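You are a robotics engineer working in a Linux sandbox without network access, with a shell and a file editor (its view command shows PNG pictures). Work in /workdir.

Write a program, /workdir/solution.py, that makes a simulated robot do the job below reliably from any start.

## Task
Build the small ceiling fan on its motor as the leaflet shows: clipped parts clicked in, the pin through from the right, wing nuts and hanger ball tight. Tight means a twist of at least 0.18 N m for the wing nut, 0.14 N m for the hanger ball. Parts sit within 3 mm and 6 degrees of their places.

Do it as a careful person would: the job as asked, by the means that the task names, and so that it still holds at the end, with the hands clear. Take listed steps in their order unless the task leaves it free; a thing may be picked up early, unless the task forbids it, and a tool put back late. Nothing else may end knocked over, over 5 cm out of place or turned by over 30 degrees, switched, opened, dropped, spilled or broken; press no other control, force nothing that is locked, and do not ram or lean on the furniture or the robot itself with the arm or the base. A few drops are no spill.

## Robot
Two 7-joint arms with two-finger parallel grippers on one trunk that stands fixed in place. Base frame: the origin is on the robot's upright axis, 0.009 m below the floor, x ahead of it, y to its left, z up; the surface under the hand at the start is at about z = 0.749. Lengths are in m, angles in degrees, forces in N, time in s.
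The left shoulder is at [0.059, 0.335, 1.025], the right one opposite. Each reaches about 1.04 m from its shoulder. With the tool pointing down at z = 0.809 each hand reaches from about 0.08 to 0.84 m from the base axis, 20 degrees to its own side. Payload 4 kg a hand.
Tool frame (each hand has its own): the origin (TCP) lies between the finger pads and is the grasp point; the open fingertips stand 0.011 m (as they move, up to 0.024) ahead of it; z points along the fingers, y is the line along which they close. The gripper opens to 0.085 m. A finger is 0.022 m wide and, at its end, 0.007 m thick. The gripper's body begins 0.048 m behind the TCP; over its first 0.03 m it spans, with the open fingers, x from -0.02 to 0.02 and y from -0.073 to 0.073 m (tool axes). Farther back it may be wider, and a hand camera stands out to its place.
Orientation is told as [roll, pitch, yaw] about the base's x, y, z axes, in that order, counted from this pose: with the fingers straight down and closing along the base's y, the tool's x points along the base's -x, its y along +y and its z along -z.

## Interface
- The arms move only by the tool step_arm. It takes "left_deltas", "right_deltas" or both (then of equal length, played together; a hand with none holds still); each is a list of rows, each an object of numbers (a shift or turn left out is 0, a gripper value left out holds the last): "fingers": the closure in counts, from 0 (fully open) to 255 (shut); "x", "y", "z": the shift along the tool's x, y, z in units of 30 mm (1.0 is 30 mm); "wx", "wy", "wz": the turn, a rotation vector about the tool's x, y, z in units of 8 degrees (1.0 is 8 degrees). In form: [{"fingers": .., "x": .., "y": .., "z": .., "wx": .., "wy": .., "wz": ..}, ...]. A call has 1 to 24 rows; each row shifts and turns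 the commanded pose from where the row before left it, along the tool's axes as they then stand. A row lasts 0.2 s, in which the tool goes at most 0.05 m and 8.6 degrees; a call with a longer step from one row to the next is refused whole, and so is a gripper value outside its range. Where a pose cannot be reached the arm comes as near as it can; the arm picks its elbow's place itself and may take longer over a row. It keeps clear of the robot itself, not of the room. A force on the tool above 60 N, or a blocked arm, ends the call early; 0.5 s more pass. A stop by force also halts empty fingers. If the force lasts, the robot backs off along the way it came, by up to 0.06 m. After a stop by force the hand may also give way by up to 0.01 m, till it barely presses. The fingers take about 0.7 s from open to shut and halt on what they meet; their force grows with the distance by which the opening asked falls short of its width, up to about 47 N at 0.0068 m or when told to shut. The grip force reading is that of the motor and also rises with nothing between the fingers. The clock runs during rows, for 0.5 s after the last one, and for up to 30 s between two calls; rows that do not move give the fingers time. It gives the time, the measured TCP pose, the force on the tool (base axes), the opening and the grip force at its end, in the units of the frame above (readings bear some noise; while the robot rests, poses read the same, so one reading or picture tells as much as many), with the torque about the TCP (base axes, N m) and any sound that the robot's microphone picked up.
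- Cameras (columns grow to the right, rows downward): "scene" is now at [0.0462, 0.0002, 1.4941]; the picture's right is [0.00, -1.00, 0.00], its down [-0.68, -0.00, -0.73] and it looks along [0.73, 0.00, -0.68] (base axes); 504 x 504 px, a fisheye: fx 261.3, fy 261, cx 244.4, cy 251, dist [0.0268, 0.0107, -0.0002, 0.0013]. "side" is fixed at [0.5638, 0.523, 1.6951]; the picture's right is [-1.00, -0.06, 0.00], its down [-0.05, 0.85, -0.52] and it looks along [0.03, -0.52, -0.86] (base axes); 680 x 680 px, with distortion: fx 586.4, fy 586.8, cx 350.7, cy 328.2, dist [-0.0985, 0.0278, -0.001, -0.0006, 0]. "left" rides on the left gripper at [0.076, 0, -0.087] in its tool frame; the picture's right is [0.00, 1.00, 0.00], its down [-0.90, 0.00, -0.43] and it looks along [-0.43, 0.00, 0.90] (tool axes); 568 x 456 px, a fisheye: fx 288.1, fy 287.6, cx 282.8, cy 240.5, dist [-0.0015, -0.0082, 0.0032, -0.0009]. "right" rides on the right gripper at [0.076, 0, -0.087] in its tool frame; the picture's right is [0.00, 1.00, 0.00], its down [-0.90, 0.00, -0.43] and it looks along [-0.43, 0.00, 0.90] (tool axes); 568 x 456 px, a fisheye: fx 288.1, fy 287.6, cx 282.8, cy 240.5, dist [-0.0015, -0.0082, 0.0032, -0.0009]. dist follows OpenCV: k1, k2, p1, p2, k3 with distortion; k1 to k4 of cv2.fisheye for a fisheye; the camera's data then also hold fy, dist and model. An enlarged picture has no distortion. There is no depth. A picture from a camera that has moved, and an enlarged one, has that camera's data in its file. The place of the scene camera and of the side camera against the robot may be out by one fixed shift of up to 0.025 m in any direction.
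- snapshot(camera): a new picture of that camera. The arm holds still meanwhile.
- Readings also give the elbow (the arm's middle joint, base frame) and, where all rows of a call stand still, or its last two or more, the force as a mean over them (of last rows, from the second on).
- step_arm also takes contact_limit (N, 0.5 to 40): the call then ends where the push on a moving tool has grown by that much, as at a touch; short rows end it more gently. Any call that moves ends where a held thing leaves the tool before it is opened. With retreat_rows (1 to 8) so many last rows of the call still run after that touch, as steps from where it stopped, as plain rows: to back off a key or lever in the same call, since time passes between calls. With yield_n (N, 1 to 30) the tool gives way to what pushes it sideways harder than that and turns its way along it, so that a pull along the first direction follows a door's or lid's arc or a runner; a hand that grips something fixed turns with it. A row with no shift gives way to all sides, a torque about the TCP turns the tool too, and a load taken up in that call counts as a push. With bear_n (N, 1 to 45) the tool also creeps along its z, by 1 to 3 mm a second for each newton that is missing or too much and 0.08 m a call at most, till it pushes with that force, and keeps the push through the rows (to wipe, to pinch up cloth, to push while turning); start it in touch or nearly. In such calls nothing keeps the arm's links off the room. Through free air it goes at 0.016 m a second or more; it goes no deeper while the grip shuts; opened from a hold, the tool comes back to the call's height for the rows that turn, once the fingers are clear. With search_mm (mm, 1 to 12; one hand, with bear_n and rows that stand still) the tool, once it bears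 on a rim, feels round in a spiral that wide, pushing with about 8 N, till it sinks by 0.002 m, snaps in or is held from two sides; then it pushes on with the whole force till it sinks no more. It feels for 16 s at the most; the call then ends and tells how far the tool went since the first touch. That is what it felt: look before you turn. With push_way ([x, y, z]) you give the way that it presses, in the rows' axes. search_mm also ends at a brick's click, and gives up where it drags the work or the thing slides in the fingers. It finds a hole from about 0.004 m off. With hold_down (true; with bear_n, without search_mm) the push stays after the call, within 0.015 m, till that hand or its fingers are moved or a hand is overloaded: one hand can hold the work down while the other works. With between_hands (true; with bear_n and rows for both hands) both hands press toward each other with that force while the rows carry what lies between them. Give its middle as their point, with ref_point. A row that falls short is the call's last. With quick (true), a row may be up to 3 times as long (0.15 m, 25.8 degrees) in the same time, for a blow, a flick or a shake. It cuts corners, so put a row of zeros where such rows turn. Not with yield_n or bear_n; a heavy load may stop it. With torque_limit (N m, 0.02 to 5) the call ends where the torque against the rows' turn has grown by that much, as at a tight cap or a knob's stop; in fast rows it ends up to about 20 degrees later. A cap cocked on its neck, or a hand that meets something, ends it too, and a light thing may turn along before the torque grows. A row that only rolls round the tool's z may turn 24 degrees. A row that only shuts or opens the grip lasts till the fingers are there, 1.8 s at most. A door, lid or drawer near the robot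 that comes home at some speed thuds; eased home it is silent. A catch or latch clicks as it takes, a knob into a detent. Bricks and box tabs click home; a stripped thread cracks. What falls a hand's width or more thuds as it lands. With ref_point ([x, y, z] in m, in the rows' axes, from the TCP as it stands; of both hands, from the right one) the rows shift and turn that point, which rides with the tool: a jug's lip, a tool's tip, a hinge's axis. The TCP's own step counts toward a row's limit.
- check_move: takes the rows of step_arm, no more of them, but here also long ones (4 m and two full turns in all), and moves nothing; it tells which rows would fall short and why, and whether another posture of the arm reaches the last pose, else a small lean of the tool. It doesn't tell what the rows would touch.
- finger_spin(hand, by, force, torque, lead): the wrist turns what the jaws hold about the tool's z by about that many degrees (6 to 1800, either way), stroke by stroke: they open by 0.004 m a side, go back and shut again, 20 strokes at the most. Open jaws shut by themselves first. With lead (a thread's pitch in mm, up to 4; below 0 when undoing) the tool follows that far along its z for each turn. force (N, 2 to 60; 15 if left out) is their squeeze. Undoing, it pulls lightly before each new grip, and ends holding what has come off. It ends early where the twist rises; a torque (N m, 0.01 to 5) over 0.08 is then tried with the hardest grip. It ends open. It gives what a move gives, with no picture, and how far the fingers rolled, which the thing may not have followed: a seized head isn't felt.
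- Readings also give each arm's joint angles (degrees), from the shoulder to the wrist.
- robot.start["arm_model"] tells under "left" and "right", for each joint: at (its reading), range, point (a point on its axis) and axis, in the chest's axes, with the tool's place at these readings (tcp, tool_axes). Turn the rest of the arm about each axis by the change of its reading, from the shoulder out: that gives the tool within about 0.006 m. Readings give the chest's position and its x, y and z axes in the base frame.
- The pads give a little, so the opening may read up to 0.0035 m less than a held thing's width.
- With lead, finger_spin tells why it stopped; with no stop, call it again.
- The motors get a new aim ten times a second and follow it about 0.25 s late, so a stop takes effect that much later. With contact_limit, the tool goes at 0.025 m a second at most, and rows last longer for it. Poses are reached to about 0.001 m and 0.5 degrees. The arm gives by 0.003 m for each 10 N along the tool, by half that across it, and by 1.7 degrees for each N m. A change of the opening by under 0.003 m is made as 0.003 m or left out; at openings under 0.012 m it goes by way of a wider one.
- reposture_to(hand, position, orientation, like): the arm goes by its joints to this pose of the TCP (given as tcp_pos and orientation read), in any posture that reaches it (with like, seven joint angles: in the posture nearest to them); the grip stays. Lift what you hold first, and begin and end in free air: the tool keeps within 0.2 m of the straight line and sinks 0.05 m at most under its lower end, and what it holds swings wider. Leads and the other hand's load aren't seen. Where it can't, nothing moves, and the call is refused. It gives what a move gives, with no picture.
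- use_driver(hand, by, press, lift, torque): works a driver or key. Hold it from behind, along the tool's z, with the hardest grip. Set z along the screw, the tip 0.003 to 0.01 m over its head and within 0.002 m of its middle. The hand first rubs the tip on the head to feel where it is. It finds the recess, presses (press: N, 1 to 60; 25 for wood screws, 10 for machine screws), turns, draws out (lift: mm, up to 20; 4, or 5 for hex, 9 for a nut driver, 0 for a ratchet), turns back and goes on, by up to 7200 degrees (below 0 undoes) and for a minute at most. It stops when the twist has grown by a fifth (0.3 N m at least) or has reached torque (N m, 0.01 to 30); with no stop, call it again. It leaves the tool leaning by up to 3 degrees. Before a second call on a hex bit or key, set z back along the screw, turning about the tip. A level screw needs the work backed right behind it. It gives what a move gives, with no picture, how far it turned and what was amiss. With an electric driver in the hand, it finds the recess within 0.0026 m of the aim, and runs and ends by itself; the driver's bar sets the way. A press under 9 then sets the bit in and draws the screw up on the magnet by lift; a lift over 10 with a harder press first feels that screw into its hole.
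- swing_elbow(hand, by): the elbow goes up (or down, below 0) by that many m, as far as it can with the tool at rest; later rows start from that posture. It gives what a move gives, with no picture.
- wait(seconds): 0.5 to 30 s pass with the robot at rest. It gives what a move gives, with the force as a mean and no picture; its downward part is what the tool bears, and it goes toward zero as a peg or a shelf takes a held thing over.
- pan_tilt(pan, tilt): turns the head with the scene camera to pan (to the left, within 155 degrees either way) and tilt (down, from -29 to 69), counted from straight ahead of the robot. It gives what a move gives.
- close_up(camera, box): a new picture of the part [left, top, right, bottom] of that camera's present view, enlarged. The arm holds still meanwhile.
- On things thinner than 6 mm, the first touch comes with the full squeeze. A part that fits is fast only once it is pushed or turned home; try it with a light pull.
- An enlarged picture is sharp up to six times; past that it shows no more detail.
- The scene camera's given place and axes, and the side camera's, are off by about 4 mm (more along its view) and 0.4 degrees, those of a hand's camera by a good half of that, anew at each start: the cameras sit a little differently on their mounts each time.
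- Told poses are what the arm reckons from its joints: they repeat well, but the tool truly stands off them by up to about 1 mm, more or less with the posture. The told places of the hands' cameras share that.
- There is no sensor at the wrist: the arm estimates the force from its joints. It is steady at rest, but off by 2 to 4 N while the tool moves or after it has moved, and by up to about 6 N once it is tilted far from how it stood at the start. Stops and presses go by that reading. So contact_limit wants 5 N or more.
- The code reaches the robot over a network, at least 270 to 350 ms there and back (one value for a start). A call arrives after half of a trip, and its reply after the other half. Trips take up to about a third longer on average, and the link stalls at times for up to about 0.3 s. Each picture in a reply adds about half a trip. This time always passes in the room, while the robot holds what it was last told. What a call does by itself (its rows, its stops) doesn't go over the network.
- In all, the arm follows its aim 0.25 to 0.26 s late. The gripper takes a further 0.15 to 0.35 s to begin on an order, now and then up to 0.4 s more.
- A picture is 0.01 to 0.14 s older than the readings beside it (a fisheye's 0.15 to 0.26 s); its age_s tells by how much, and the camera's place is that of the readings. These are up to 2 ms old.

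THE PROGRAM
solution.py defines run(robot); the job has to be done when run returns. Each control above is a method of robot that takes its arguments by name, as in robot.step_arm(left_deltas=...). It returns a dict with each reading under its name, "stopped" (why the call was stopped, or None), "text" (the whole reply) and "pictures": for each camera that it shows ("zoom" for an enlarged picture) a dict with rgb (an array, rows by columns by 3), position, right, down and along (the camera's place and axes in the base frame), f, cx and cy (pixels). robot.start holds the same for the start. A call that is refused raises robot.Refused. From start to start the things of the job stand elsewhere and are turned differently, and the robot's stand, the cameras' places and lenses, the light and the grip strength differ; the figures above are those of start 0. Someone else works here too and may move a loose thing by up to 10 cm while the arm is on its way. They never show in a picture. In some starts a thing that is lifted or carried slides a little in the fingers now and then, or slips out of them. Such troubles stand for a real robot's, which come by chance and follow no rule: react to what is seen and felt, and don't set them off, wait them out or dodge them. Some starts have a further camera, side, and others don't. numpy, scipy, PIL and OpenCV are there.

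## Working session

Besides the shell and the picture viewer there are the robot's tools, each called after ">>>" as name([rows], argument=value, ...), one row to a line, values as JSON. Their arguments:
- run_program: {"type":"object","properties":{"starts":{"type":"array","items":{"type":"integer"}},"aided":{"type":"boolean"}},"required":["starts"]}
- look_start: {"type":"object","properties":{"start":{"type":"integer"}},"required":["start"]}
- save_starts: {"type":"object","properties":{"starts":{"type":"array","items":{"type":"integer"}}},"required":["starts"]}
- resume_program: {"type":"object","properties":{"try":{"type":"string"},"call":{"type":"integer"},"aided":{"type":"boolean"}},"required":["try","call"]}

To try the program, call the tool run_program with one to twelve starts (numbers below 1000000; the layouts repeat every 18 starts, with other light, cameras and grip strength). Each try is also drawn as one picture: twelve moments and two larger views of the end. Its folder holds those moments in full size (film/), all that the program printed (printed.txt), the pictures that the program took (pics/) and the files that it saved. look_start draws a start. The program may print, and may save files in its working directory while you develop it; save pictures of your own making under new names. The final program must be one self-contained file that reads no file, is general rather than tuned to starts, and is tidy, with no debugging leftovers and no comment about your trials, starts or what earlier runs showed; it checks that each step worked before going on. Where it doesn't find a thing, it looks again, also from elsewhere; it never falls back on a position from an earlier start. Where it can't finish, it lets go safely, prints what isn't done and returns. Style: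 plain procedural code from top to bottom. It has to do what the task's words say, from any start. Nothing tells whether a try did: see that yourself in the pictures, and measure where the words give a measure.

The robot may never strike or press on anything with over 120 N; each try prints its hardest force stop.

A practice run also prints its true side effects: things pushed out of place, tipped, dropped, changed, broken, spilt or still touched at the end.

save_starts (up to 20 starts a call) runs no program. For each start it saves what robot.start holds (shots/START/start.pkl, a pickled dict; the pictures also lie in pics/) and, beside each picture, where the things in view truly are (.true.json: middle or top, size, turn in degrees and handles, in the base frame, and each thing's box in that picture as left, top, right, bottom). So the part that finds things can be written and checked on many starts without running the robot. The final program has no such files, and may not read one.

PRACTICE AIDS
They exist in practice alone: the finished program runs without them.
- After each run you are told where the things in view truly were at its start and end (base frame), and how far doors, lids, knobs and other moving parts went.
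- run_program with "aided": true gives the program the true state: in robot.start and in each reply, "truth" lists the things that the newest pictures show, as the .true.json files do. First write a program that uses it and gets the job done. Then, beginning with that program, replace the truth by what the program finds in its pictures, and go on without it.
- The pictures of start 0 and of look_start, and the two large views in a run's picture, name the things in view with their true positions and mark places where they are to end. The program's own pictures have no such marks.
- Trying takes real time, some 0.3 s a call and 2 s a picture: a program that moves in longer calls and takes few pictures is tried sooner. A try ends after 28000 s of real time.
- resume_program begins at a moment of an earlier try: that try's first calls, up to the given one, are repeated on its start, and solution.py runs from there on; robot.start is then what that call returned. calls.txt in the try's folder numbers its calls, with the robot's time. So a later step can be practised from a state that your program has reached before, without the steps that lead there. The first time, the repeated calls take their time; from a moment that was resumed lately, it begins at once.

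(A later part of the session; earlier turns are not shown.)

```bash
cd /workdir/dev && cat p5_see.py p6_move.py
```

```text
# ---------------------------------------------------------------- finding things in pictures

LOOKS_LIKE = {"wood": ["wood"], "blue": ["blue"], "orange": ["blue", "wood"], "brass": ["wood", "orange"],
              "black": ["blue", "steel", "black"], "steel": ["blue", "steel", "black", "wood", "orange", "brass"]}


def colour_masks(view):
    """Masks of the parts' colours, judged against the bench's green as this camera first saw it."""
    tones = np.log(view["rgb"] + 8)
    if view["camera"] not in STATE["bench tone"]:
        greens = tones[(tones[..., 1] - tones[..., 0] > 0.02) & (tones[..., 1] - tones[..., 2] > -0.12)]
        STATE["bench tone"][view["camera"]] = np.median(greens[greens[:, 1] >= np.median(greens[:, 1])], 0)
    red, light, blue = np.moveaxis(tones - STATE["bench tone"][view["camera"]], -1, 0)
    red, blue = red - light, blue - light
    masks = {"blue": blue > 0.2 + 0.2 * red, "orange": (red > 0.62) & (red - 0.5 * blue + 0.4 * light > 0.85),
             "brass": (blue < -0.25) & (red < 0.15 - 0.7 * blue) & (red < 0.66)}
    masks["wood"] = (red - blue > 0.33) & ~masks["orange"] & ~masks["brass"]
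    plain = ~np.any(list(masks.values()), 0)
    masks["black"] = plain & (light < np.minimum(-1.2 + 4 * red, -0.4))
    masks["steel"] = plain & ((red + blue > 0.2) | (light > 0.4) | (light < -1.0))
    masks["white"] = (red > 0.12) & (light > -0.1)
    return masks


def paint(corners, size):
    """A mask of the triangles, whose corners are given in pixels."""
    mask = np.zeros(size, np.uint8)
    for face in np.round(np.clip(corners, -2000, 2000) * 16).astype(np.int32):
        cv2.fillConvexPoly(mask, face, 1, shift=4)
    return mask


def silhouette(view, solids, margin=0):
    faces = np.concatenate([np.zeros((0, 3, 3)), *solids])
    faces = faces[moved(inverse(view["pose"]), faces)[..., 2].min(1) > 10]
    mask = paint(project(view, faces), view["rgb"].shape[:2])
    return cv2.dilate(mask, np.ones((2 * margin + 1,) * 2, np.uint8)) > 0


def cast(view, points, height):
    """Where the rays from the camera through the points meet the level plane at this height."""
    eye = view["pose"][:3, 3]
    return eye + (points - eye) * (height - eye[2]) / np.minimum(points[..., 2:] - eye[2], -1e-6)


def seen_at(view, pixels, height):
    rays = (np.asarray(pixels, float) - view["centre"]) / view["f"]
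    return cast(view, moved(view["pose"], np.concatenate([rays, np.ones_like(rays[..., :1])], -1)), height)


def match(view, evidence, model, poses, middle, radius, cell):
    """Slides the model's silhouette, in each pose, over the evidence (1 for the thing, -1 against, 0 unknown).

    The poses stand at the middle; this gives each one's best place within the radius and its score (up to 1).
    """
    shadows = [(cast(view, moved(pose, model["faces"]), middle[2]) - middle)[..., 1::-1] / cell for pose in poses]
    size, slide = min(int(np.abs(shadows).max()) + 5, 150), int(radius / cell) + 1
    ticks = np.arange(-size - slide, size + slide + 1) * cell
    pixels = project(view, middle + np.stack([*np.meshgrid(ticks, ticks, indexing="ij"), 0 * np.diag(ticks)], -1))
    flat = sample(evidence.astype(np.float32), pixels) * in_picture(view, pixels, 0)
    found = []
    for pose, shadow in zip(poses, shadows):
        inside = paint(shadow + size, (2 * size + 1,) * 2).astype(np.float32)
        around = cv2.dilate(inside, np.ones((7, 7), np.uint8)) - inside
        scores = cv2.matchTemplate(flat, 0.65 * inside / inside.sum() - 0.35 * around / around.sum(), cv2.TM_CCORR)
        _, score, _, (column, row) = cv2.minMaxLoc(scores)
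        found.append((shift((row - slide) * cell, (column - slide) * cell) @ pose, score))
    return found


def match_motor(view, height):
    """The likeliest pose of the motor with its top at this height, and its score."""
    masks = colour_masks(view)
    middle = seen_at(view, np.array(view["rgb"].shape[1::-1]) / 2, height)
    poses = [shift(*middle) @ turn(Z * yaw) for yaw in range(0, 90, 3)]
    pose, score = max(match(view, 2.0 * masks["blue"] - 1, MOTOR, poses, middle, 320, 2), key=second)
    warmth, clip = view["rgb"][..., 0] - view["rgb"][..., 2], level(oblong(15, 29, 6, 6) - [26, 0], 4)
    poses = [pose @ turn(Z * 90 * quarter) for quarter in range(4)]
    return max(poses, key=lambda pose: sample(warmth, project(view, moved(pose, clip))[None]).mean()), score


def middle_of(name, pose):
    return moved(pose, PARTS[name]["middle"])


def solid_of(thing):
    return moved(thing["pose"], PARTS[thing["name"]]["model"]["faces"])


def fixed_solids():
    return [moved(STATE["motor"], MOTOR["faces"]), moved(STATE["bench"], JIG["faces"])]


def evidence_for(name, view, others):
    """1 where the view has the part's colour, -1 where not, 0 where a known thing accounts for what shows."""
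    colour = PARTS[name]["colour"]
    coloured, solids = colour_masks(view)[colour], fixed_solids() + [solid_of(thing) for thing in others]
    hues = ["blue", "steel", *(PARTS[thing["name"]]["colour"] for thing in others)]
    alike = [solid for solid, hue in zip(solids, hues) if hue in LOOKS_LIKE[colour]]
    beyond = [moved(STATE["leaflet"] @ shift(-6), LEAFLET["faces"] * 1.03),
              *(moved(STATE["bench"], box(-400, -236, y, y + 100, -1, 0)) for y in range(-800, 800, 100))]
    evidence = np.where(coloured, 1.0 - silhouette(view, alike, 3), 0.5 * silhouette(view, solids) - 1)
    return evidence * ~silhouette(view, view["gripper"] + beyond, 4)


def agreement(name, pose, view, evidence):
    inside = silhouette(view, [moved(pose, PARTS[name]["model"]["faces"])])
    shown = in_picture(view, project(view, moved(pose, PARTS[name]["model"]["points"]))).mean()
    return evidence[inside].mean() * shown if inside.any() else 0.0


def recognise(name, views, evidence, pixel, radius, floor, hunches=()):
    """The part's likeliest pose near the pixel of the first view, resting at about this height, and its merit."""
    kind, view, guesses = PARTS[name], views[0], []
    for rest in kind["rests"]:
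        middle = seen_at(view, pixel, floor + middle_of(name, rest)[2])
        poses = [shift(*middle[:2], floor) @ turn(Z * yaw) @ rest for yaw in range(0, 360, 10)]
        found = match(view, evidence, kind["model"], poses, middle, radius, kind["radius"] / 36)
        scores = np.array([score for _, score in found])
        peaks = np.flatnonzero((scores == ndimage.maximum_filter(scores, 7, mode="wrap")) & (scores > 0.15))
        guesses += [found[i][0] for i in peaks[np.argsort(-scores[peaks])[:3]]]
    best = (None, -1.0)
    for guess in [*hunches, *guesses]:
        pose, support = fit(kind["model"], guess, views, [4, 4, 3, 4, 4, 8], len(views) + 0.5 + kind["radius"] / 25,
                            blockers=fixed_solids() if hunches else ())
        best = max(best, (pose, support + 0.5 * agreement(name, pose, view, evidence)), key=second)
    return best


def spot(name, view, others):
    """All that looks like this part in the view, as poses with their merits."""
    kind, evidence, found = PARTS[name], evidence_for(name, view, others), []
    floor = STATE["bench"][2, 3] + kind["perch"]
    scale = view["f"] / (view["pose"][2, 3] - floor)
    density = cv2.GaussianBlur((evidence > 0).astype(np.float32), (0, 0), kind["radius"] * scale / 5)
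    for _ in range(8):
        _, peak, _, pixel = cv2.minMaxLoc(density)
        if peak < 0.2:
            break
        pose, merit = recognise(name, [view], evidence, pixel, kind["radius"], floor)
        cv2.circle(density, pixel, int(0.6 * kind["radius"] * scale), 0, -1)
        if merit > 0.5:
            found.append((pose, merit))
            solid = [moved(pose, kind["model"]["faces"])]
            density[silhouette(view, solid, int(kind["radius"] * scale / 5))] = 0
            evidence[silhouette(view, solid, 1)] = 0
    return found


def match_leaflet(view):
    """The pose of the leaflet's board, from the head's picture in which the motor was found."""
    motor, _ = match_motor(view, STATE["motor"][2, 3])
    view = view | {"pose": shift(*STATE["motor"][:3, 3] - motor[:3, 3]) @ view["pose"]}
    evidence = 2.0 * ndimage.binary_fill_holes(colour_masks(view)["white"]) - 1
    poses = [STATE["bench"] @ shift(250) @ turn(Z * yaw) for yaw in range(-30, 31, 3)]
    pose, _ = max(match(view, evidence, LEAFLET, poses, poses[0][:3, 3], 300, 6), key=second)
    return fit(LEAFLET, pose, [view], [15, 15, 0.01, 0.01, 0.01, 4], 15)[0]


def overlap(a, b):
    """Whether two things are so near that they must be one and the same."""
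    reach = max(np.sort(np.ptp(PARTS[thing["name"]]["model"]["points"], axis=0))[1] for thing in (a, b))
    return np.linalg.norm(middle_of(a["name"], a["pose"])[:2] - middle_of(b["name"], b["pose"])[:2]) < 0.5 * reach + 4


def spot_stood_rod(view, others):
    pose, support = fit(PARTS["downrod"]["model"], STATE["bench"] @ ROD_STAND, [view], [1, 1, 0.3, 1.5, 1.5, 0.1],
                        blockers=fixed_solids())
    share = agreement("downrod", pose, view, evidence_for("downrod", view, others))
    return [(pose, 2.0 + support)] if support > 0.3 and share > 0.15 else []


def take_stock(views, known):
    """The things in the views that are not yet among the known ones. Look-alikes compete for each place."""
    things = list(known)
    for names in (["blade"], ["yoke cover", "canopy"], ["clamp", "downrod"], ["hanger ball", "capacitor"],
                  ["terminal block"], ["pin"], ["wing nut"]):
        seen = [(name, pose, merit) for name in names if missing(name, things) for view in views
                for pose, merit in spot(name, view, things) + (spot_stood_rod(view, things) if name == "downrod" else [])]
        for name, pose, merit in sorted(seen, key=lambda entry: -entry[2]):
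            thing = {"name": name, "pose": pose, "merit": merit, "fitted": False, "sure": False}
            if missing(name, things) and not any(overlap(thing, rival) for rival in things if rival["name"] in names):
                things.append(thing)
    return things[len(known):]


def missing(name, things):
    return PARTS[name]["count"] - sum(thing["name"] == name for thing in things)


# ---------------------------------------------------------------- moving clear of things

def all_but(thing):
    return [rival for rival in STATE["things"] if rival is not thing]


def cloud_of(name, pose):
    return moved(pose, PARTS[name]["model"]["cloud"])


def obstacles(things):
    fixed = [moved(STATE[key], model["cloud"]) for key, model in (("motor", MOTOR), ("bench", JIG), ("leaflet", LEAFLET))]
    return np.concatenate(fixed + [cloud_of(thing["name"], thing["pose"]) for thing in things])


def height_map(points, spread):
    """A function that tells how high the points rise within the spread of any places."""
    def cells(places):
        return tuple(np.moveaxis(np.clip(places[..., :2] / 5 + 300, 0, 599).astype(int), -1, 0))

    heights = np.full((600, 600), STATE["bench"][2, 3], np.float32)
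    np.maximum.at(heights, cells(points), points[:, 2].astype(np.float32))
    heights = cv2.dilate(heights, cv2.getStructuringElement(cv2.MORPH_ELLIPSE, (2 * int(spread / 5) + 1,) * 2))
    return lambda places: heights[cells(places)]


def room(points, pose, width, most=10.0):
    """How near the gripper comes to any of the points, up to the given distance."""
    local, boxes = moved(inverse(pose), points), gripper_boxes(width)
    local[:, 1] = abs(local[:, 1])
    lows, highs = boxes[:, 0::2], boxes[:, 1::2]
    local = local[np.all((local > lows.min(0) - most) & (local < highs.max(0) + most), 1)][:, None]
    return np.sqrt(np.sum((local - np.clip(local, lows, highs)) ** 2, 2).min(initial=most ** 2))


def travel(hand, goal, then=()):
    """Swings the arm round its shoulder to the goal, over all that stands between, and on along further poses."""
    load = STATE["load"]
    body = gripper_points(opening(hand), 5)
    if load:
        body = np.concatenate([body, cloud_of(load["name"], inverse(load["grip"]))[::7]])
    twist = read(hand, "joint angles")[6] * (1 if hand == "right" else -1)
    start, end = to_polar(hand, tool(hand), twist), to_polar(hand, goal, posture(hand, goal)[3])
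    course = np.linspace(start, end, 80)
    if "bench" in STATE:
        points = np.array([moved(from_polar(hand, values), body) for values in course])
        lifts = (height_map(obstacles(all_but(load)), 20)(points) + 20 - points[..., 2]).max(1)
        course[:, 2] = np.maximum(course[:, 2], (course[:, 2] + lifts)[lifts > 0].max(initial=0))
    poses = [from_polar(hand, values) for values in course]
    path = line(tool(hand), poses[0])
    for pose, following in zip(poses, poses[1:]):
        if len(line(path[-1], following)) > 1:
            path += line(path[-1], pose)
    glide(hand, path + poses[-1:], 15)
    glide(hand, [within_reach(hand, pose) for pose in (poses[-1], goal, *then)], 5)


def park(hand):
    facing = heading(STATE["bench"][:3, 0]) if "bench" in STATE else 0
    goal = from_polar(hand, [facing + (70 if hand == "left" else -70), 420, 1040, 0, 0, 0])
    if gap(tool(hand), goal)[0] > 70:
        travel(hand, goal)


# ---------------------------------------------------------------- looking

MOUNT = shift(76, 0, -87) @ turn(Y * -25.36) @ turn(Z * 90)


def zoom(hand, point, half):
    """An enlarged picture from the hand's camera that shows so many mm to either side of the point."""
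    call("wait", seconds=0.5)
    lens = STATE["start"]["pictures"][hand]
    local = moved(inverse(tool(hand) @ MOUNT @ STATE["correction"][hand]), point)
    middle = [lens["cx"], lens["cy"]] + lens["f"] * np.radians(between(local, Z)) * unit(local[:2])
    radius = np.clip(lens["f"] * np.arctan(half / np.linalg.norm(local)), 44, 160)
    middle = np.clip(middle, radius, np.array(lens["rgb"].shape[1::-1]) - 1 - radius)
    reply = call("close_up", camera=hand, box=[int(v) for v in (*middle - radius, *middle + radius)])
    view = view_of(reply["pictures"]["zoom"], STATE["correction"][hand])
    return view | {"camera": hand, "gripper": [moved(tool(hand), gripper_solid(opening(hand)))]}


OUTLOOKS = np.array([(slant, side, aside) for slant in span(55, 5) for side in span(120, 15) for aside in (0, 10, 20)])
STANCES = np.array([turn(Z * side) @ turn(Y * (slant + aside)) @ turn(Z * 90) @ DOWN for slant, side, aside in OUTLOOKS])
SIGHTLINES = np.array([(turn(Z * side) @ turn(Y * slant))[:3, 2] for slant, side, _ in OUTLOOKS])


def sightline(slant, bearing):
    """The direction from a thing to a camera, with the bearing counted in the bench's frame."""
    return (STATE["bench"] @ turn(Z * bearing) @ turn(Y * slant))[:3, 2]


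def viewpoint(hand, point, distance, direction=Z):
    """An easy, safe pose from which the camera sees the point from about this direction, and its cost."""
    outward = turn(Z * heading(point - shoulder(hand)))
    poses = STANCES.copy()
    poses[:, :3, 3] = SIGHTLINES * distance
    poses = shift(*point) @ outward @ poses @ inverse(MOUNT)
    costs = (strain(hand, poses) + (between(moved(outward, SIGHTLINES), direction) / 15) ** 2
             + np.sum((OUTLOOKS[:, 1:] / [110, 30]) ** 2, 1))
    points = obstacles(STATE["things"])[::3]
    for index in np.argsort(costs)[:np.isfinite(costs).sum()]:
        pose = poses[index]
        if moved(pose, gripper_points(85))[:, 2].min() > STATE["bench"][2, 3] + 40 and room(points, pose, 85, 26) > 25:
            return pose, costs[index]
    return None, np.inf


def look(hand, point, distance, half, direction=Z):
    pose, _ = viewpoint(hand, point, distance, direction)
    if pose is None:
        raise Failed("no place to look from")
    park(other(hand))
    if opening(hand) < 80:
        fingers(hand, 85)
    travel(hand, pose)
    return zoom(hand, point, half)


def nearer_hand(point):
    """The hand that looks at this point more easily, with a liking for the one that is already out."""
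    return min(STATE["hands"], key=lambda hand: np.linalg.norm(point - shoulder(hand))
               + 0.4 * np.linalg.norm(point - tool(hand)[:3, 3]))


def set_motor(pose):
    STATE["motor"] = shift(*pose[:3, 3]) @ turn(Z * heading(pose[:3, 0]))
    STATE["bench"] = STATE["motor"] @ shift(0, 0, -MOTOR_HEIGHT)


def find_motor():
    """Looks round with the head till it sees the motor."""
    for pan, tilt in ((0, 48), (-40, 48), (40, 48), (-20, 40), (20, 40), (-75, 48), (75, 48), (0, 56)):
        call("pan_tilt", pan=pan, tilt=tilt)
        picture = call("close_up", camera="scene", box=[134, 141, 354, 361])["pictures"]["zoom"]
        view = view_of(picture) | {"camera": ("scene", pan, tilt)}
        motor, score = match_motor(view, 795)
        if score > 0.45:
            set_motor(motor)
            STATE["leaflet"] = match_leaflet(view)
            return view
    raise Failed("the motor is nowhere in sight")


def measure_motor(hand):
    """Looks at the motor from four sides, which also tells how the hand's camera truly sits."""
    views = [look(hand, STATE["motor"][:3, 3], 290, 160)]
    heights = STATE["motor"][2, 3] + np.array(span(30))
    motor, _ = max((match_motor(views[0], height) for height in heights), key=second)
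    motor, _ = fit(MOTOR, motor, views, [9, 9, 20, 0.3, 0.3, 5], 4)
    views += [look(hand, motor[:3, 3], 290, 115, sightline(*way)) for way in ((40, 95), (30, 180), (40, -95))]
    motor, correction, support = calibrate(views, motor)
    if support < 0.25:
        raise Failed("the motor could not be measured")
    STATE["correction"][hand] = correction
    return motor


def survey(direction=Z):
    """Pictures of the whole bench; the things in them that were not known are added."""
    places = [moved(STATE["bench"], [x * way + 30, y, 0]) for y, way in zip(range(400, -501, -225), (1, -1, 1, -1, 1))
              for x in (-150, 0, 150)]
    views = [look(nearer_hand(place), place, 420, 190, direction) for place in places]
    STATE["leaflet"], _ = fit(LEAFLET, STATE["leaflet"] @ shift(-5), views, [15, 15, 0.01, 0.01, 0.01, 3], 20)
    STATE["things"] += take_stock(views, STATE["things"])
    for thing in STATE["things"]:
        if not thing["fitted"] and not thing["sure"]:
            refit(thing, views)


def refit(thing, views, slack=(4, 4, 6, 6, 6, 6), reach=4.0):
    """Fits the thing anew to those of the views that show it, and gives the support."""
    name, middle = thing["name"], middle_of(thing["name"], thing["pose"])
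    views = sorted((view for view in views if in_picture(view, project(view, middle))),
                   key=lambda view: np.linalg.norm(view["pose"][:3, 3] - middle))[:4] or views[:1]
    blockers = fixed_solids() + [solid_of(rival) for rival in all_but(thing)]
    thing["pose"], support = fit(PARTS[name]["model"], thing["pose"], views, slack, reach, blockers=blockers)
    return support


def about(point, rotation):
    return shift(*point) @ turn(rotation) @ shift(*-point)


def settled(name, pose):
    """The pose, laid exactly into the rest that it is close to."""
    kind, middle, floor = PARTS[name], middle_of(name, pose), STATE["bench"][2, 3]
    if name == "pin":
        pose = pose @ turn(X * -heading(pose[2, [2, 1]]))
    if name == "wing nut" and abs(pose[2, 2]) < 0.6:
        pose = pose @ turn(Z * heading(-pose[2]))
    for rest in kind["rests"] if name != "blade" else ():
        up = pose[:3, :3] @ rest[2, :3]
        for perch in (0, kind["perch"]):
            rise = floor + perch + middle_of(name, rest)[2] - middle[2]
            if between(up, Z) < (3 if name == "pin" else 8) and -4 < -rise < 2:
                return shift(0, 0, rise) @ about(middle, swing(up, Z)) @ pose
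    return shift(0, 0, max(floor - cloud_of(name, pose)[:, 2].min(), 0)) @ pose


def inspect(thing):
    """Measures a loose thing from two sides; it is struck off where it is not there."""
    name, kind = thing["name"], PARTS[thing["name"]]
    middle = middle_of(name, thing["pose"])
    hand, distance, half = nearer_hand(middle), 230 + kind["radius"], 20 + kind["radius"]
    blockers = np.concatenate(fixed_solids() + [solid_of(rival) for rival in all_but(thing)])
    ways = [sightline(slant, bearing) for slant in (15, 30, 45) for bearing in range(0, 360, 45)]
    options = [(way, *viewpoint(hand, middle, distance, way)) for way in ways]
    points = cloud_of(name, thing["pose"])[::20] + 2 * Z
    options = [((way, (pose @ MOUNT)[:3, 3]), cost + between(way, Z) / 30) for way, pose, cost in options if cost < 50]
    options = [(option, cost + 15 * hidden(option[1], points, blockers).mean()) for option, cost in options]
    if not options:
        raise Failed(f"the {name} cannot be looked at")
    (way, eye), _ = min(options, key=second)
    (second_way, _), _ = min(options, key=lambda o: o[1] + (min(between(o[0][1] - middle, eye - middle) - 40, 0) / 8) ** 2)
    views = [look(hand, middle, distance, half, direction) for direction in (way, second_way)]
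    thing["pose"], merit = recognise(name, views, evidence_for(name, views[0], all_but(thing)), project(views[0], middle),
                                     12, cloud_of(name, thing["pose"])[:, 2].min(), [thing["pose"]])
    support = refit(thing, views, reach=2)
    note("inspect", name, merit, support, middle_of(name, thing["pose"]) - middle, "low", cloud_of(name, thing["pose"])[:, 2].min() - STATE["bench"][2, 3])
    keep("insa", views[0], [thing]), keep("insb", views[1], [thing])
    if support < 0.27:
        STATE["things"] = all_but(thing)
        raise Failed(f"the {name} is not where it was")
    if name in ("capacitor", "terminal block"):
        find_top(thing, hand)
    thing["sure"] = True


def find_top(thing, hand):
    """Turns a block's pose so that its z points out of the face with the screws or the print."""
    name, marks = thing["name"], []
    poses = [thing["pose"], thing["pose"] @ about(PARTS[name]["middle"], X * 180)]
    for pose in poses:
        top, normal = pose @ shift(*2 * PARTS[name]["middle"]), pose[:3, 2]
        if normal[2] < -0.5:
            marks.append(0.0)
            continue
        view = look(hand, top[:3, 3], 230, 30, unit(normal + 1.1 * Z))
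        grid = np.dstack([*np.meshgrid(np.linspace(-3.5, 3.5, 20), np.linspace(-11, 11, 60)), np.zeros((60, 20))])
        tones = np.log(sample(view["rgb"], project(view, moved(top, grid))) + 8)[..., 2]
        mark = np.mean(np.std(tones - ndimage.gaussian_filter1d(tones, 8, axis=0), axis=0))
        facing = normal @ unit(view["pose"][:3, 3] - top[:3, 3])
        note("top", name, mark, facing)
        marks.append(np.log(mark / 0.035) * np.clip(facing - 0.1, 0, 0.4))
    thing["pose"] = poses[int(np.argmax(marks))]
```

```bash
cd /workdir/dev && cat p7_plan.py p8_act.py
```

```text
# ---------------------------------------------------------------- choosing grips

ROUND = [turn(Z * angle) for angle in range(0, 360, 15)]
PIN_SEAT = shift(0, -8.55, 18.8) @ turn(Z * 90)

# In the leaflet's order: where the hand lets go of the part (on the motor, or on each of its arms),
# the turns that make no difference, and how far before that place the part begins to go on.
SEATS = {
    "terminal block": (shift(-26), ROUND[::12], 6),
    "capacitor": (shift(26), ROUND[::12], 6),
    "blade": (shift(), ROUND[:1], 21),
    "clamp": (shift(0, 0, 5), ROUND[::12], 16),
    "wing nut": (shift(0, 0, 19), ROUND, 2),
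    "downrod": (shift(0, 0, 5), ROUND[::12], 27),
    "pin": (PIN_SEAT @ shift(-7), [turn(X * angle) for angle in span(30)], 23),
    "yoke cover": (shift(), ROUND, 130),
    "canopy": (shift(0, 0, 55.3), ROUND, 75),
    "hanger ball": (shift(0, 0, 128), ROUND, 2),
}


def free_seats(name):
    seat, turns, _ = SEATS[name]
    seats = [STATE["motor"] @ base @ seat for base in (ARMS if PARTS[name]["count"] == 4 else [np.eye(4)])]
    taken = [thing["pose"] for thing in STATE["things"] if thing["name"] == name and thing["fitted"]]
    return [seat @ twist for seat in seats if all(gap(seat, pose)[0] > 30 for pose in taken) for twist in turns]


def way_out(name):
    """The direction from which the part comes to its seat."""
    return -STATE["motor"][:3, 1] if name == "pin" else Z


def fan_points():
    return np.concatenate([cloud_of("blade", STATE["motor"] @ arm) for arm in ARMS])


def resting_places(thing, count):
    """Poses in which the thing could be put down on the open bench, clear of the fan's blades."""
    name, floor, random = thing["name"], STATE["bench"][2, 3], STATE["random"]
    points = obstacles(all_but(thing))
    heights = height_map(points, 8) if name == "blade" else height_map(np.concatenate([points, fan_points()]), 30)
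    places, outline = [], PARTS[name]["model"]["cloud"][::9]
    for _ in range(30 * count):
        rest = PARTS[name]["rests"][random.integers(len(PARTS[name]["rests"]))]
        local = shift(random.uniform(-210, 230), random.uniform(-560, 560)) @ turn(Z * random.uniform(0, 360)) @ rest
        if moved(local, outline)[:, 0].min() > -222 and heights(moved(STATE["bench"] @ local, outline)).max() < floor + 1:
            places.append(STATE["bench"] @ local)
            if len(places) == count:
                break
    return places


def lift_off_bench(poses, width):
    """How much these tool poses must be raised for the gripper to clear the bench."""
    lowest = (poses[..., 2, :3] @ gripper_points(width).T).min(-1) + poses[..., 2, 3]
    return np.maximum(STATE["bench"][2, 3] + 0.7 - lowest, 0)


def best_access(points, pose, width, ways):
    """The cost, the direction of approach and the opening with which the gripper best gets to the pose."""
    best = (np.inf, None, None)
    for spare in (14, 7):
        jaw = min(width + spare, 85)
        for way in ways:
            free = room(points, pose, jaw, spare / 2)
            for back in (10, 25, 45, 70):
                free = room(points, shift(*way * back) @ pose, jaw, free) if free > 0.3 else 0
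            if free > 3:
                return 0, way, jaw
            if free > 0.3 and 3 / free - 1 < best[0]:
                best = (3 / free - 1, way, jaw)
    return best


def plan(thing, seats, stopovers=0, ends=None):
    """The first move of the cheapest way to bring the thing to one of the seats (or other ends).

    The way may lead over resting places, where the grip or the hand is changed.
    """
    name, hands = thing["name"], STATE["hands"]
    holds, ends = PARTS[name]["grips"], seats if ends is None else ends
    places = np.array([settled(name, thing["pose"]), *ends, *resting_places(thing, stopovers)])
    poses, final = places[:, None] @ holds["pose"], slice(1, 1 + len(ends))
    lifts, leans = np.zeros(poses.shape[:2]), between(poses[..., :3, 2], -Z)
    for width in np.unique(holds["width"]):
        lifts[:, holds["width"] == width] = lift_off_bench(poses[:, holds["width"] == width], width)
    possible = (leans < 68) & (lifts < 4)
    costs = np.full((len(hands), *lifts.shape), np.inf)
    for number, hand in enumerate(hands):
        costs[number][possible] = strain(hand, poses[possible]) + (leans[possible] / 50) ** 2
    take = costs + holds["cost"] + np.where(lifts < 1.5, 2 * lifts, np.inf)
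    put = costs + 0.4 * lifts + np.linalg.norm(places[:, None, :3, 3] - places[0, :3, 3], axis=2) / 600
    if seats:
        slants = between((poses[final] @ MOUNT)[..., :3, 3] - places[final, None, :3, 3], way_out(name))
        put[:, final] += np.where(holds["seats"], (slants / 45) ** 2, np.inf)
        for number, hand in enumerate(hands):
            later = shift(*way_out(name) * SEATS[name][2]) @ places[final] @ turn(Z * -FIRST_TURN.get(name, 0))
            put[number, final] += strain(hand, later[:, None] @ holds["pose"])
    take, put = np.hstack(take), np.hstack(put)
    around, access = obstacles(all_but(thing)), {}
    for _ in range(2000):
        onward = np.full(len(places), np.inf)
        for _ in range(3 if stopovers else 1):
            onward[final], onward[0] = 0, np.inf
            holding = (put + onward[:, None]).min(0)
            onward = (take + holding).min(1) + 2
        total, onward[final], onward[0] = onward[0], 0, np.inf
        if np.isinf(total):
            break
        route, place = [], 0
        while onward[place] > 0:
            choice = (take[place] + holding).argmin()
            route += [(place, choice), (place := (put[:, choice] + onward).argmin(), choice)]
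        fresh = [(place, choice % len(holds["cost"])) for place, choice in route]
        for place, hold in [key for key in fresh if key not in access][:1]:
            points = np.concatenate([around, cloud_of(name, places[place])])
            pose = shift(0, 0, lifts[place, hold]) @ poses[place, hold]
            points = points[np.linalg.norm(points - moved(pose, -70 * Z), axis=1) < 190]
            ways = [way_out(name)] if 0 < place <= len(seats) else [Z, -pose[:3, 2]]
            access[place, hold] = best_access(points, pose, holds["span"][hold], ways)
            take[place, hold::len(holds["cost"])] += access[place, hold][0]
            put[place, hold::len(holds["cost"])] += access[place, hold][0]
            break
        else:
            (_, hold), (place, _) = fresh[:2]
            return {"thing": thing, "hand": hands[route[0][1] // len(holds["cost"])], "grip": holds["pose"][hold],
                    "width": holds["width"][hold], "take": access[0, hold][1:], "put": access[place, hold][1:],
                    "place": places[place], "final": place <= len(ends), "cost": total, "legs": len(route) // 2}
    return {"cost": np.inf}


FIRST_TURN = {"wing nut": 90, "hanger ball": 90}


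# ---------------------------------------------------------------- taking things and putting them down

def feel_toward(hand, goal, limit=8):
    """Goes straight to the goal unless the tool meets something; gives what is left of the way."""
    reply = follow(hand, line(tool(hand), goal, 10), contact_limit=limit)
    note("feel", reply["stopped"], (tool(hand) - goal)[:3, 3], read(hand, "contact_force"), extra(reply))
    return gap(tool(hand), goal)[0]


def back_off(hand, way, distance):
    follow(hand, line(tool(hand), within_reach(hand, shift(*way * distance) @ tool(hand)), 15))


def over_bench(pose, width):
    return shift(0, 0, lift_off_bench(pose, width)) @ pose


def pinch_point(pose, width):
    return moved(pose, Z * (fingertip(width) - 5))


def pick(move):
    """Takes the thing, after a last look from close by, and lifts it."""
    thing, hand, width, (way, jaw) = move["thing"], move["hand"], move["width"], move["take"]
    name, planned = thing["name"], thing["pose"]
    grasp = over_bench(settled(name, planned) @ move["grip"], width)
    park(other(hand))
    fingers(hand, jaw)
    travel(hand, shift(*way * 70) @ grasp, [shift(*way * 30) @ grasp])
    view = zoom(hand, pinch_point(grasp, width), 25 + min(PARTS[name]["radius"], 45))
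    support = refit(thing, [view], (2, 2, 0.4, 1, 1, 3), 3)
    note("pick", name, hand, "lean", between(grasp[:3, 2], -Z), "support", support, "shift", (thing["pose"] - planned)[:3, 3])
    keep("pick", view, [thing])
    if support < 0.25 or gap(thing["pose"], planned)[0] > 3:
        thing["sure"] = False
        raise Failed(f"the {name} has moved")
    grasp = over_bench(settled(name, thing["pose"]) @ move["grip"], width)
    reach(hand, shift(*way * 18) @ grasp, 0.6)
    thing["sure"] = False
    if feel_toward(hand, grasp) > 2:
        raise Failed(f"the fingers met something beside the {name}")
    fingers(hand, 0)
    note("shut", opening(hand), width, read(hand, "finger_force"))
    if not -4.5 < opening(hand) - width < 3:
        raise Failed(f"the {name} is not in the fingers as planned")
    off_middle = moved(inverse(tool(hand)), pinch_point(grasp, width))[1]
    thing["grip"], STATE["load"] = inverse(thing["pose"]) @ tool(hand) @ shift(0, off_middle), thing
    back_off(hand, Z, 45 if name == "downrod" else 25)
    measure_load(hand, zoom(hand, pinch_point(tool(hand), width), 25 + min(PARTS[name]["radius"], 45)), 3)


def measure_load(hand, view, looseness=1):
    """Finds how the thing sits in the fingers."""
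    thing = STATE["load"]
    guess, slack = tool(hand) @ inverse(thing["grip"]), np.array([0.4, 0.3, 0.4, 1, 2, 1]) * looseness
    thing["pose"], support = fit(PARTS[thing["name"]]["model"], guess, [view], slack, 3, tool(hand))
    note("load", support, (inverse(tool(hand)) @ (thing["pose"] - guess))[:3, 3], turn_of(thing["pose"] @ inverse(guess)) @ tool(hand)[:3, :3])
    keep("load", view, [thing])
    if support < 0.25:
        raise Failed(f"the {thing['name']} has slipped")
    thing["grip"] = inverse(thing["pose"]) @ tool(hand)


def let_go(move):
    hand, thing, (way, jaw) = move["hand"], move["thing"], move["put"]
    thing["pose"], STATE["load"] = tool(hand) @ inverse(thing["grip"]), None
    fingers(hand, jaw)
    back_off(hand, way, 30)


def set_down(move):
    thing, hand, (way, _) = move["thing"], move["hand"], move["put"]
    pose = over_bench(move["place"] @ thing["grip"], move["width"])
    travel(hand, shift(0, 0, 40) @ pose, [shift(0, 0, 8) @ pose])
    feel_toward(hand, pose)
    let_go(move)
    thing["pose"] = move["place"]
    view = zoom(hand, middle_of(thing["name"], thing["pose"]), 25 + PARTS[thing["name"]]["radius"])
    support = refit(thing, [view], (2, 2, 0.4, 1, 1, 3), 3)
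    note("set down", support, gap(thing["pose"], move["place"]))
    keep("down", view, [thing])
    thing["sure"] = support > 0.4 and gap(thing["pose"], move["place"])[0] < 3
    back_off(hand, way, 40)


# ---------------------------------------------------------------- fitting the parts

def line_up(move):
    """Brings the held part just before its seat, judged in one picture of both; gives the seat as seen."""
    thing, hand, seat = move["thing"], move["hand"], move["place"]
    way, lead = way_out(thing["name"]), SEATS[thing["name"]][2]
    travel(hand, shift(*way * (lead + 30)) @ seat @ thing["grip"], [shift(*way * (lead + 7)) @ seat @ thing["grip"]])
    view = zoom(hand, seat[:3, 3] + way * lead, 70)
    measure_load(hand, view)
    motor, support = fit(MOTOR, STATE["motor"], [view], [1, 1, 0.5, 0.1, 0.1, 0.2], 2.5,
                         blockers=[solid_of(rival) for rival in STATE["things"]])
    note("motor", support, (motor - STATE["motor"])[:3, 3])
    keep("line", view, [thing], [(MOTOR, motor)])
    seat = motor @ inverse(STATE["motor"]) @ seat
    reach(hand, shift(*way * (lead + 2)) @ seat @ thing["grip"])
    return seat


def bear(hand, way, force, **options):
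    """Pushes against the given direction with this force."""
    reply = step(hand, [{}] * 6, bear_n=force, push_way=(-way @ tool(hand)[:3, :3]).tolist(), **options)
    show(hand, reply, "bear")
    return reply


def easiest(poses, costs, width, things, clearance=2.0):
    """The hand and the number of the pose that suit best, among those that leave the gripper room."""
    costs = np.array([strain(hand, poses) + costs + gap(tool(hand), poses[0])[0] / 1000 for hand in STATE["hands"]])
    points = obstacles(things)
    points = points[np.linalg.norm(points - poses[0, :3, 3], axis=1) < 250]
    for index in np.argsort(costs, None)[:np.isfinite(costs).sum()]:
        if room(points, poses[index % len(poses)], width) > clearance:
            return STATE["hands"][index // len(poses)], index % len(poses)
    raise Failed("no hand gets there")


def lean_on(hand, way, force, rest):
    """Builds up a push against the given direction, free of side load, till a snap or the force; then eases off."""
    sunk = np.zeros(3)
    for _ in range(14):
        felt = read(hand, "contact_force") - rest
        if "snap" in STATE["heard"] or felt @ way > force - 2:
            break
        nudge = (felt - way * min(force, felt @ way + 9)) / 1.8
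        reply = follow(hand, [shift(*nudge) @ tool(hand)])
        show(hand, reply, "press")
        if reply["stopped"]:
            return
        sunk += nudge
    follow(hand, line(tool(hand), shift(*-sunk) @ tool(hand), 10))
    show(hand, STATE["reading"], "eased")


def click_in(thing):
    """Presses the block into its clip with the shut fingertips, flat or by their lower edge."""
    top = thing["pose"] @ shift(*2 * PARTS[thing["name"]]["middle"])
    stances = [(spin, lean, aside) for spin in range(0, 360, 15)
               for lean, aside in [(0, 0), (0, 3), (0, -3)] + [(lean, 10.5 * np.sign(lean)) for lean in span(18, 4)]]
    poses = np.array([top @ turn(Z * spin) @ turn(Y * lean) @ DOWN @ shift(aside, 0, -fingertip(0))
                      for spin, lean, aside in stances])
    hand, index = easiest(poses, np.abs(stances)[:, 1] ** 0.5 / 2, 0, all_but(thing))
    note("click", hand, stances[index])
    park(other(hand))
    travel(hand, shift(0, 0, 40) @ poses[index])
    fingers(hand, 0)
    reach(hand, shift(0, 0, 9) @ poses[index], 0.5)
    rest = read(hand, "contact_force")
    feel_toward(hand, poses[index], 6)
    checkpoint("touch")
    DEV["rest"]=rest
    lean_on(hand, Z, 55, rest)
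    back_off(hand, Z, 30)


def screw_nut(thing):
    """Drives the wing nut down with the fingers as a loose fork, half a turn at a time, till it is tight."""
    stud, jaw = thing["pose"], 12.5
    stances = [(lean, bearing, half) for lean in range(0, 16, 2) for bearing in span(90, 15) for half in (0, 180)]
    poses = np.array([shift(*stud[:3, 3] + 10 * Z) @ turn(moved(turn(Z * bearing), Y * -lean))
                      @ turn(Z * (heading(stud[:3, 1]) + half)) @ DOWN @ shift(0, 0, -fingertip(jaw))
                      for lean, bearing, half in stances])
    costs = np.array([sum(strain(hand, shift(0, 0, 12) @ poses @ turn(Z * roll)) for roll in range(0, 201, 10)) / 10
                      + np.array(stances)[:, 0] / 5 + gap(tool(hand), stud)[0] / 1000 for hand in STATE["hands"]])
    hand, fork = STATE["hands"][costs.argmin() // len(poses)], poses[costs.argmin() % len(poses)]
    note("fork", hand, costs.min(), stances[costs.argmin() % len(poses)])
    park(other(hand))
    travel(hand, shift(0, 0, 30) @ fork)
    fingers(hand, jaw)
    for stroke in range(16):
        fork = shift(0, 0, -0.4 * (stroke < 13)) @ fork
        reach(hand, shift(0, 0, 11) @ fork, 0.9)
        if feel_toward(hand, fork) > 3:
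            raise Failed("the fingers missed the nut's wings")
        slack = read(hand, "torque")[2]
        reply = step(hand, [{"wz": 2.55}] * 10, torque_limit=DEV.get("limit", 0.3))
        show(hand, reply, f"stroke {stroke} {slack}")
        if reply["stopped"]:
            break
        step(hand, [{"wz": -2.55}, {"z": -11 / 30}, {}] + [{"wz": -2.55}] * 9)
    step(hand, [{"wz": -1.5}])
    show(hand, STATE["reading"], "eased")
    back_off(hand, Z, 30)


def mount(move):
    thing, hand = move["thing"], move["hand"]
    move["seat"] = seat = line_up(move)
    STATE["heard"], rest = "", read(hand, "contact_force")
    checkpoint("lined up " + thing["name"])
    feel_toward(hand, seat @ thing["grip"])
    checkpoint("down " + thing["name"])
    if thing["name"] in ("capacitor", "terminal block"):
        press(hand, Z, 55, rest)
    let_go(move)
    view = zoom(hand, seat[:3, 3], 70)
    note("mounted", refit(thing, [view], (2, 2, 2, 3, 3, 3), 3), (thing["pose"] - seat)[:3, 3], gap(thing["pose"], seat)[1])
    keep("done", view, [thing])
    thing["fitted"] = True


def loose(name):
    """The loose part of this name that lies nearest to the motor, measured."""
    things = [thing for thing in STATE["things"] if thing["name"] == name and not thing["fitted"]]
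    thing = min(things, key=lambda thing: gap(thing["pose"], STATE["motor"])[0] - 999 * thing.get("moved", 0))
    if not thing["sure"]:
        inspect(thing)
    return thing


def fit_part(name):
    for _ in range(4):
        thing, seats = loose(name), free_seats(name)
        move = plan(thing, seats)
        if move["cost"] > 9:
            move = plan(thing, seats, 300)
        note("plan", name, {key: move.get(key) for key in ("hand", "cost", "legs", "take", "put")})
        pick(move)
        checkpoint("picked " + name, move)
        if move["final"]:
            mount(move)
            return
        set_down(move)
        thing["moved"] = 1
        checkpoint("set down " + name)


def prepare():
    for hand in HANDS:
        park(hand)
    view = find_motor()
    motors = {}
    for hand in HANDS[::-1]:
        try:
            motors[hand] = measure_motor(hand)
            note("motor", hand, motors[hand][:3, 3], STATE["correction"][hand][:3, 3], turn_of(STATE["correction"][hand]))
        except Failed as failure:
            print(f"The {hand} arm is left out: {failure}")
    STATE["hands"] = list(motors)
    set_motor(np.mean(list(motors.values()), 0))
    STATE["leaflet"] = match_leaflet(view)
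    survey()
    note("stock", [(thing["name"], round(thing["merit"], 2)) for thing in STATE["things"]])
    checkpoint("surveyed")


def assemble():
    for name in SEATS:
        while missing(name, [thing for thing in STATE["things"] if thing["fitted"]]):
            fit_part(name)
            checkpoint("fitted " + name)


def run(robot):
    STATE.update(robot=robot, start=robot.start, reading=robot.start, things=[], load=None, hands=HANDS,
                 correction={hand: np.eye(4) for hand in HANDS}, random=np.random.default_rng(0))
    STATE["bench tone"] = {}
    prepare()
    assemble()
```

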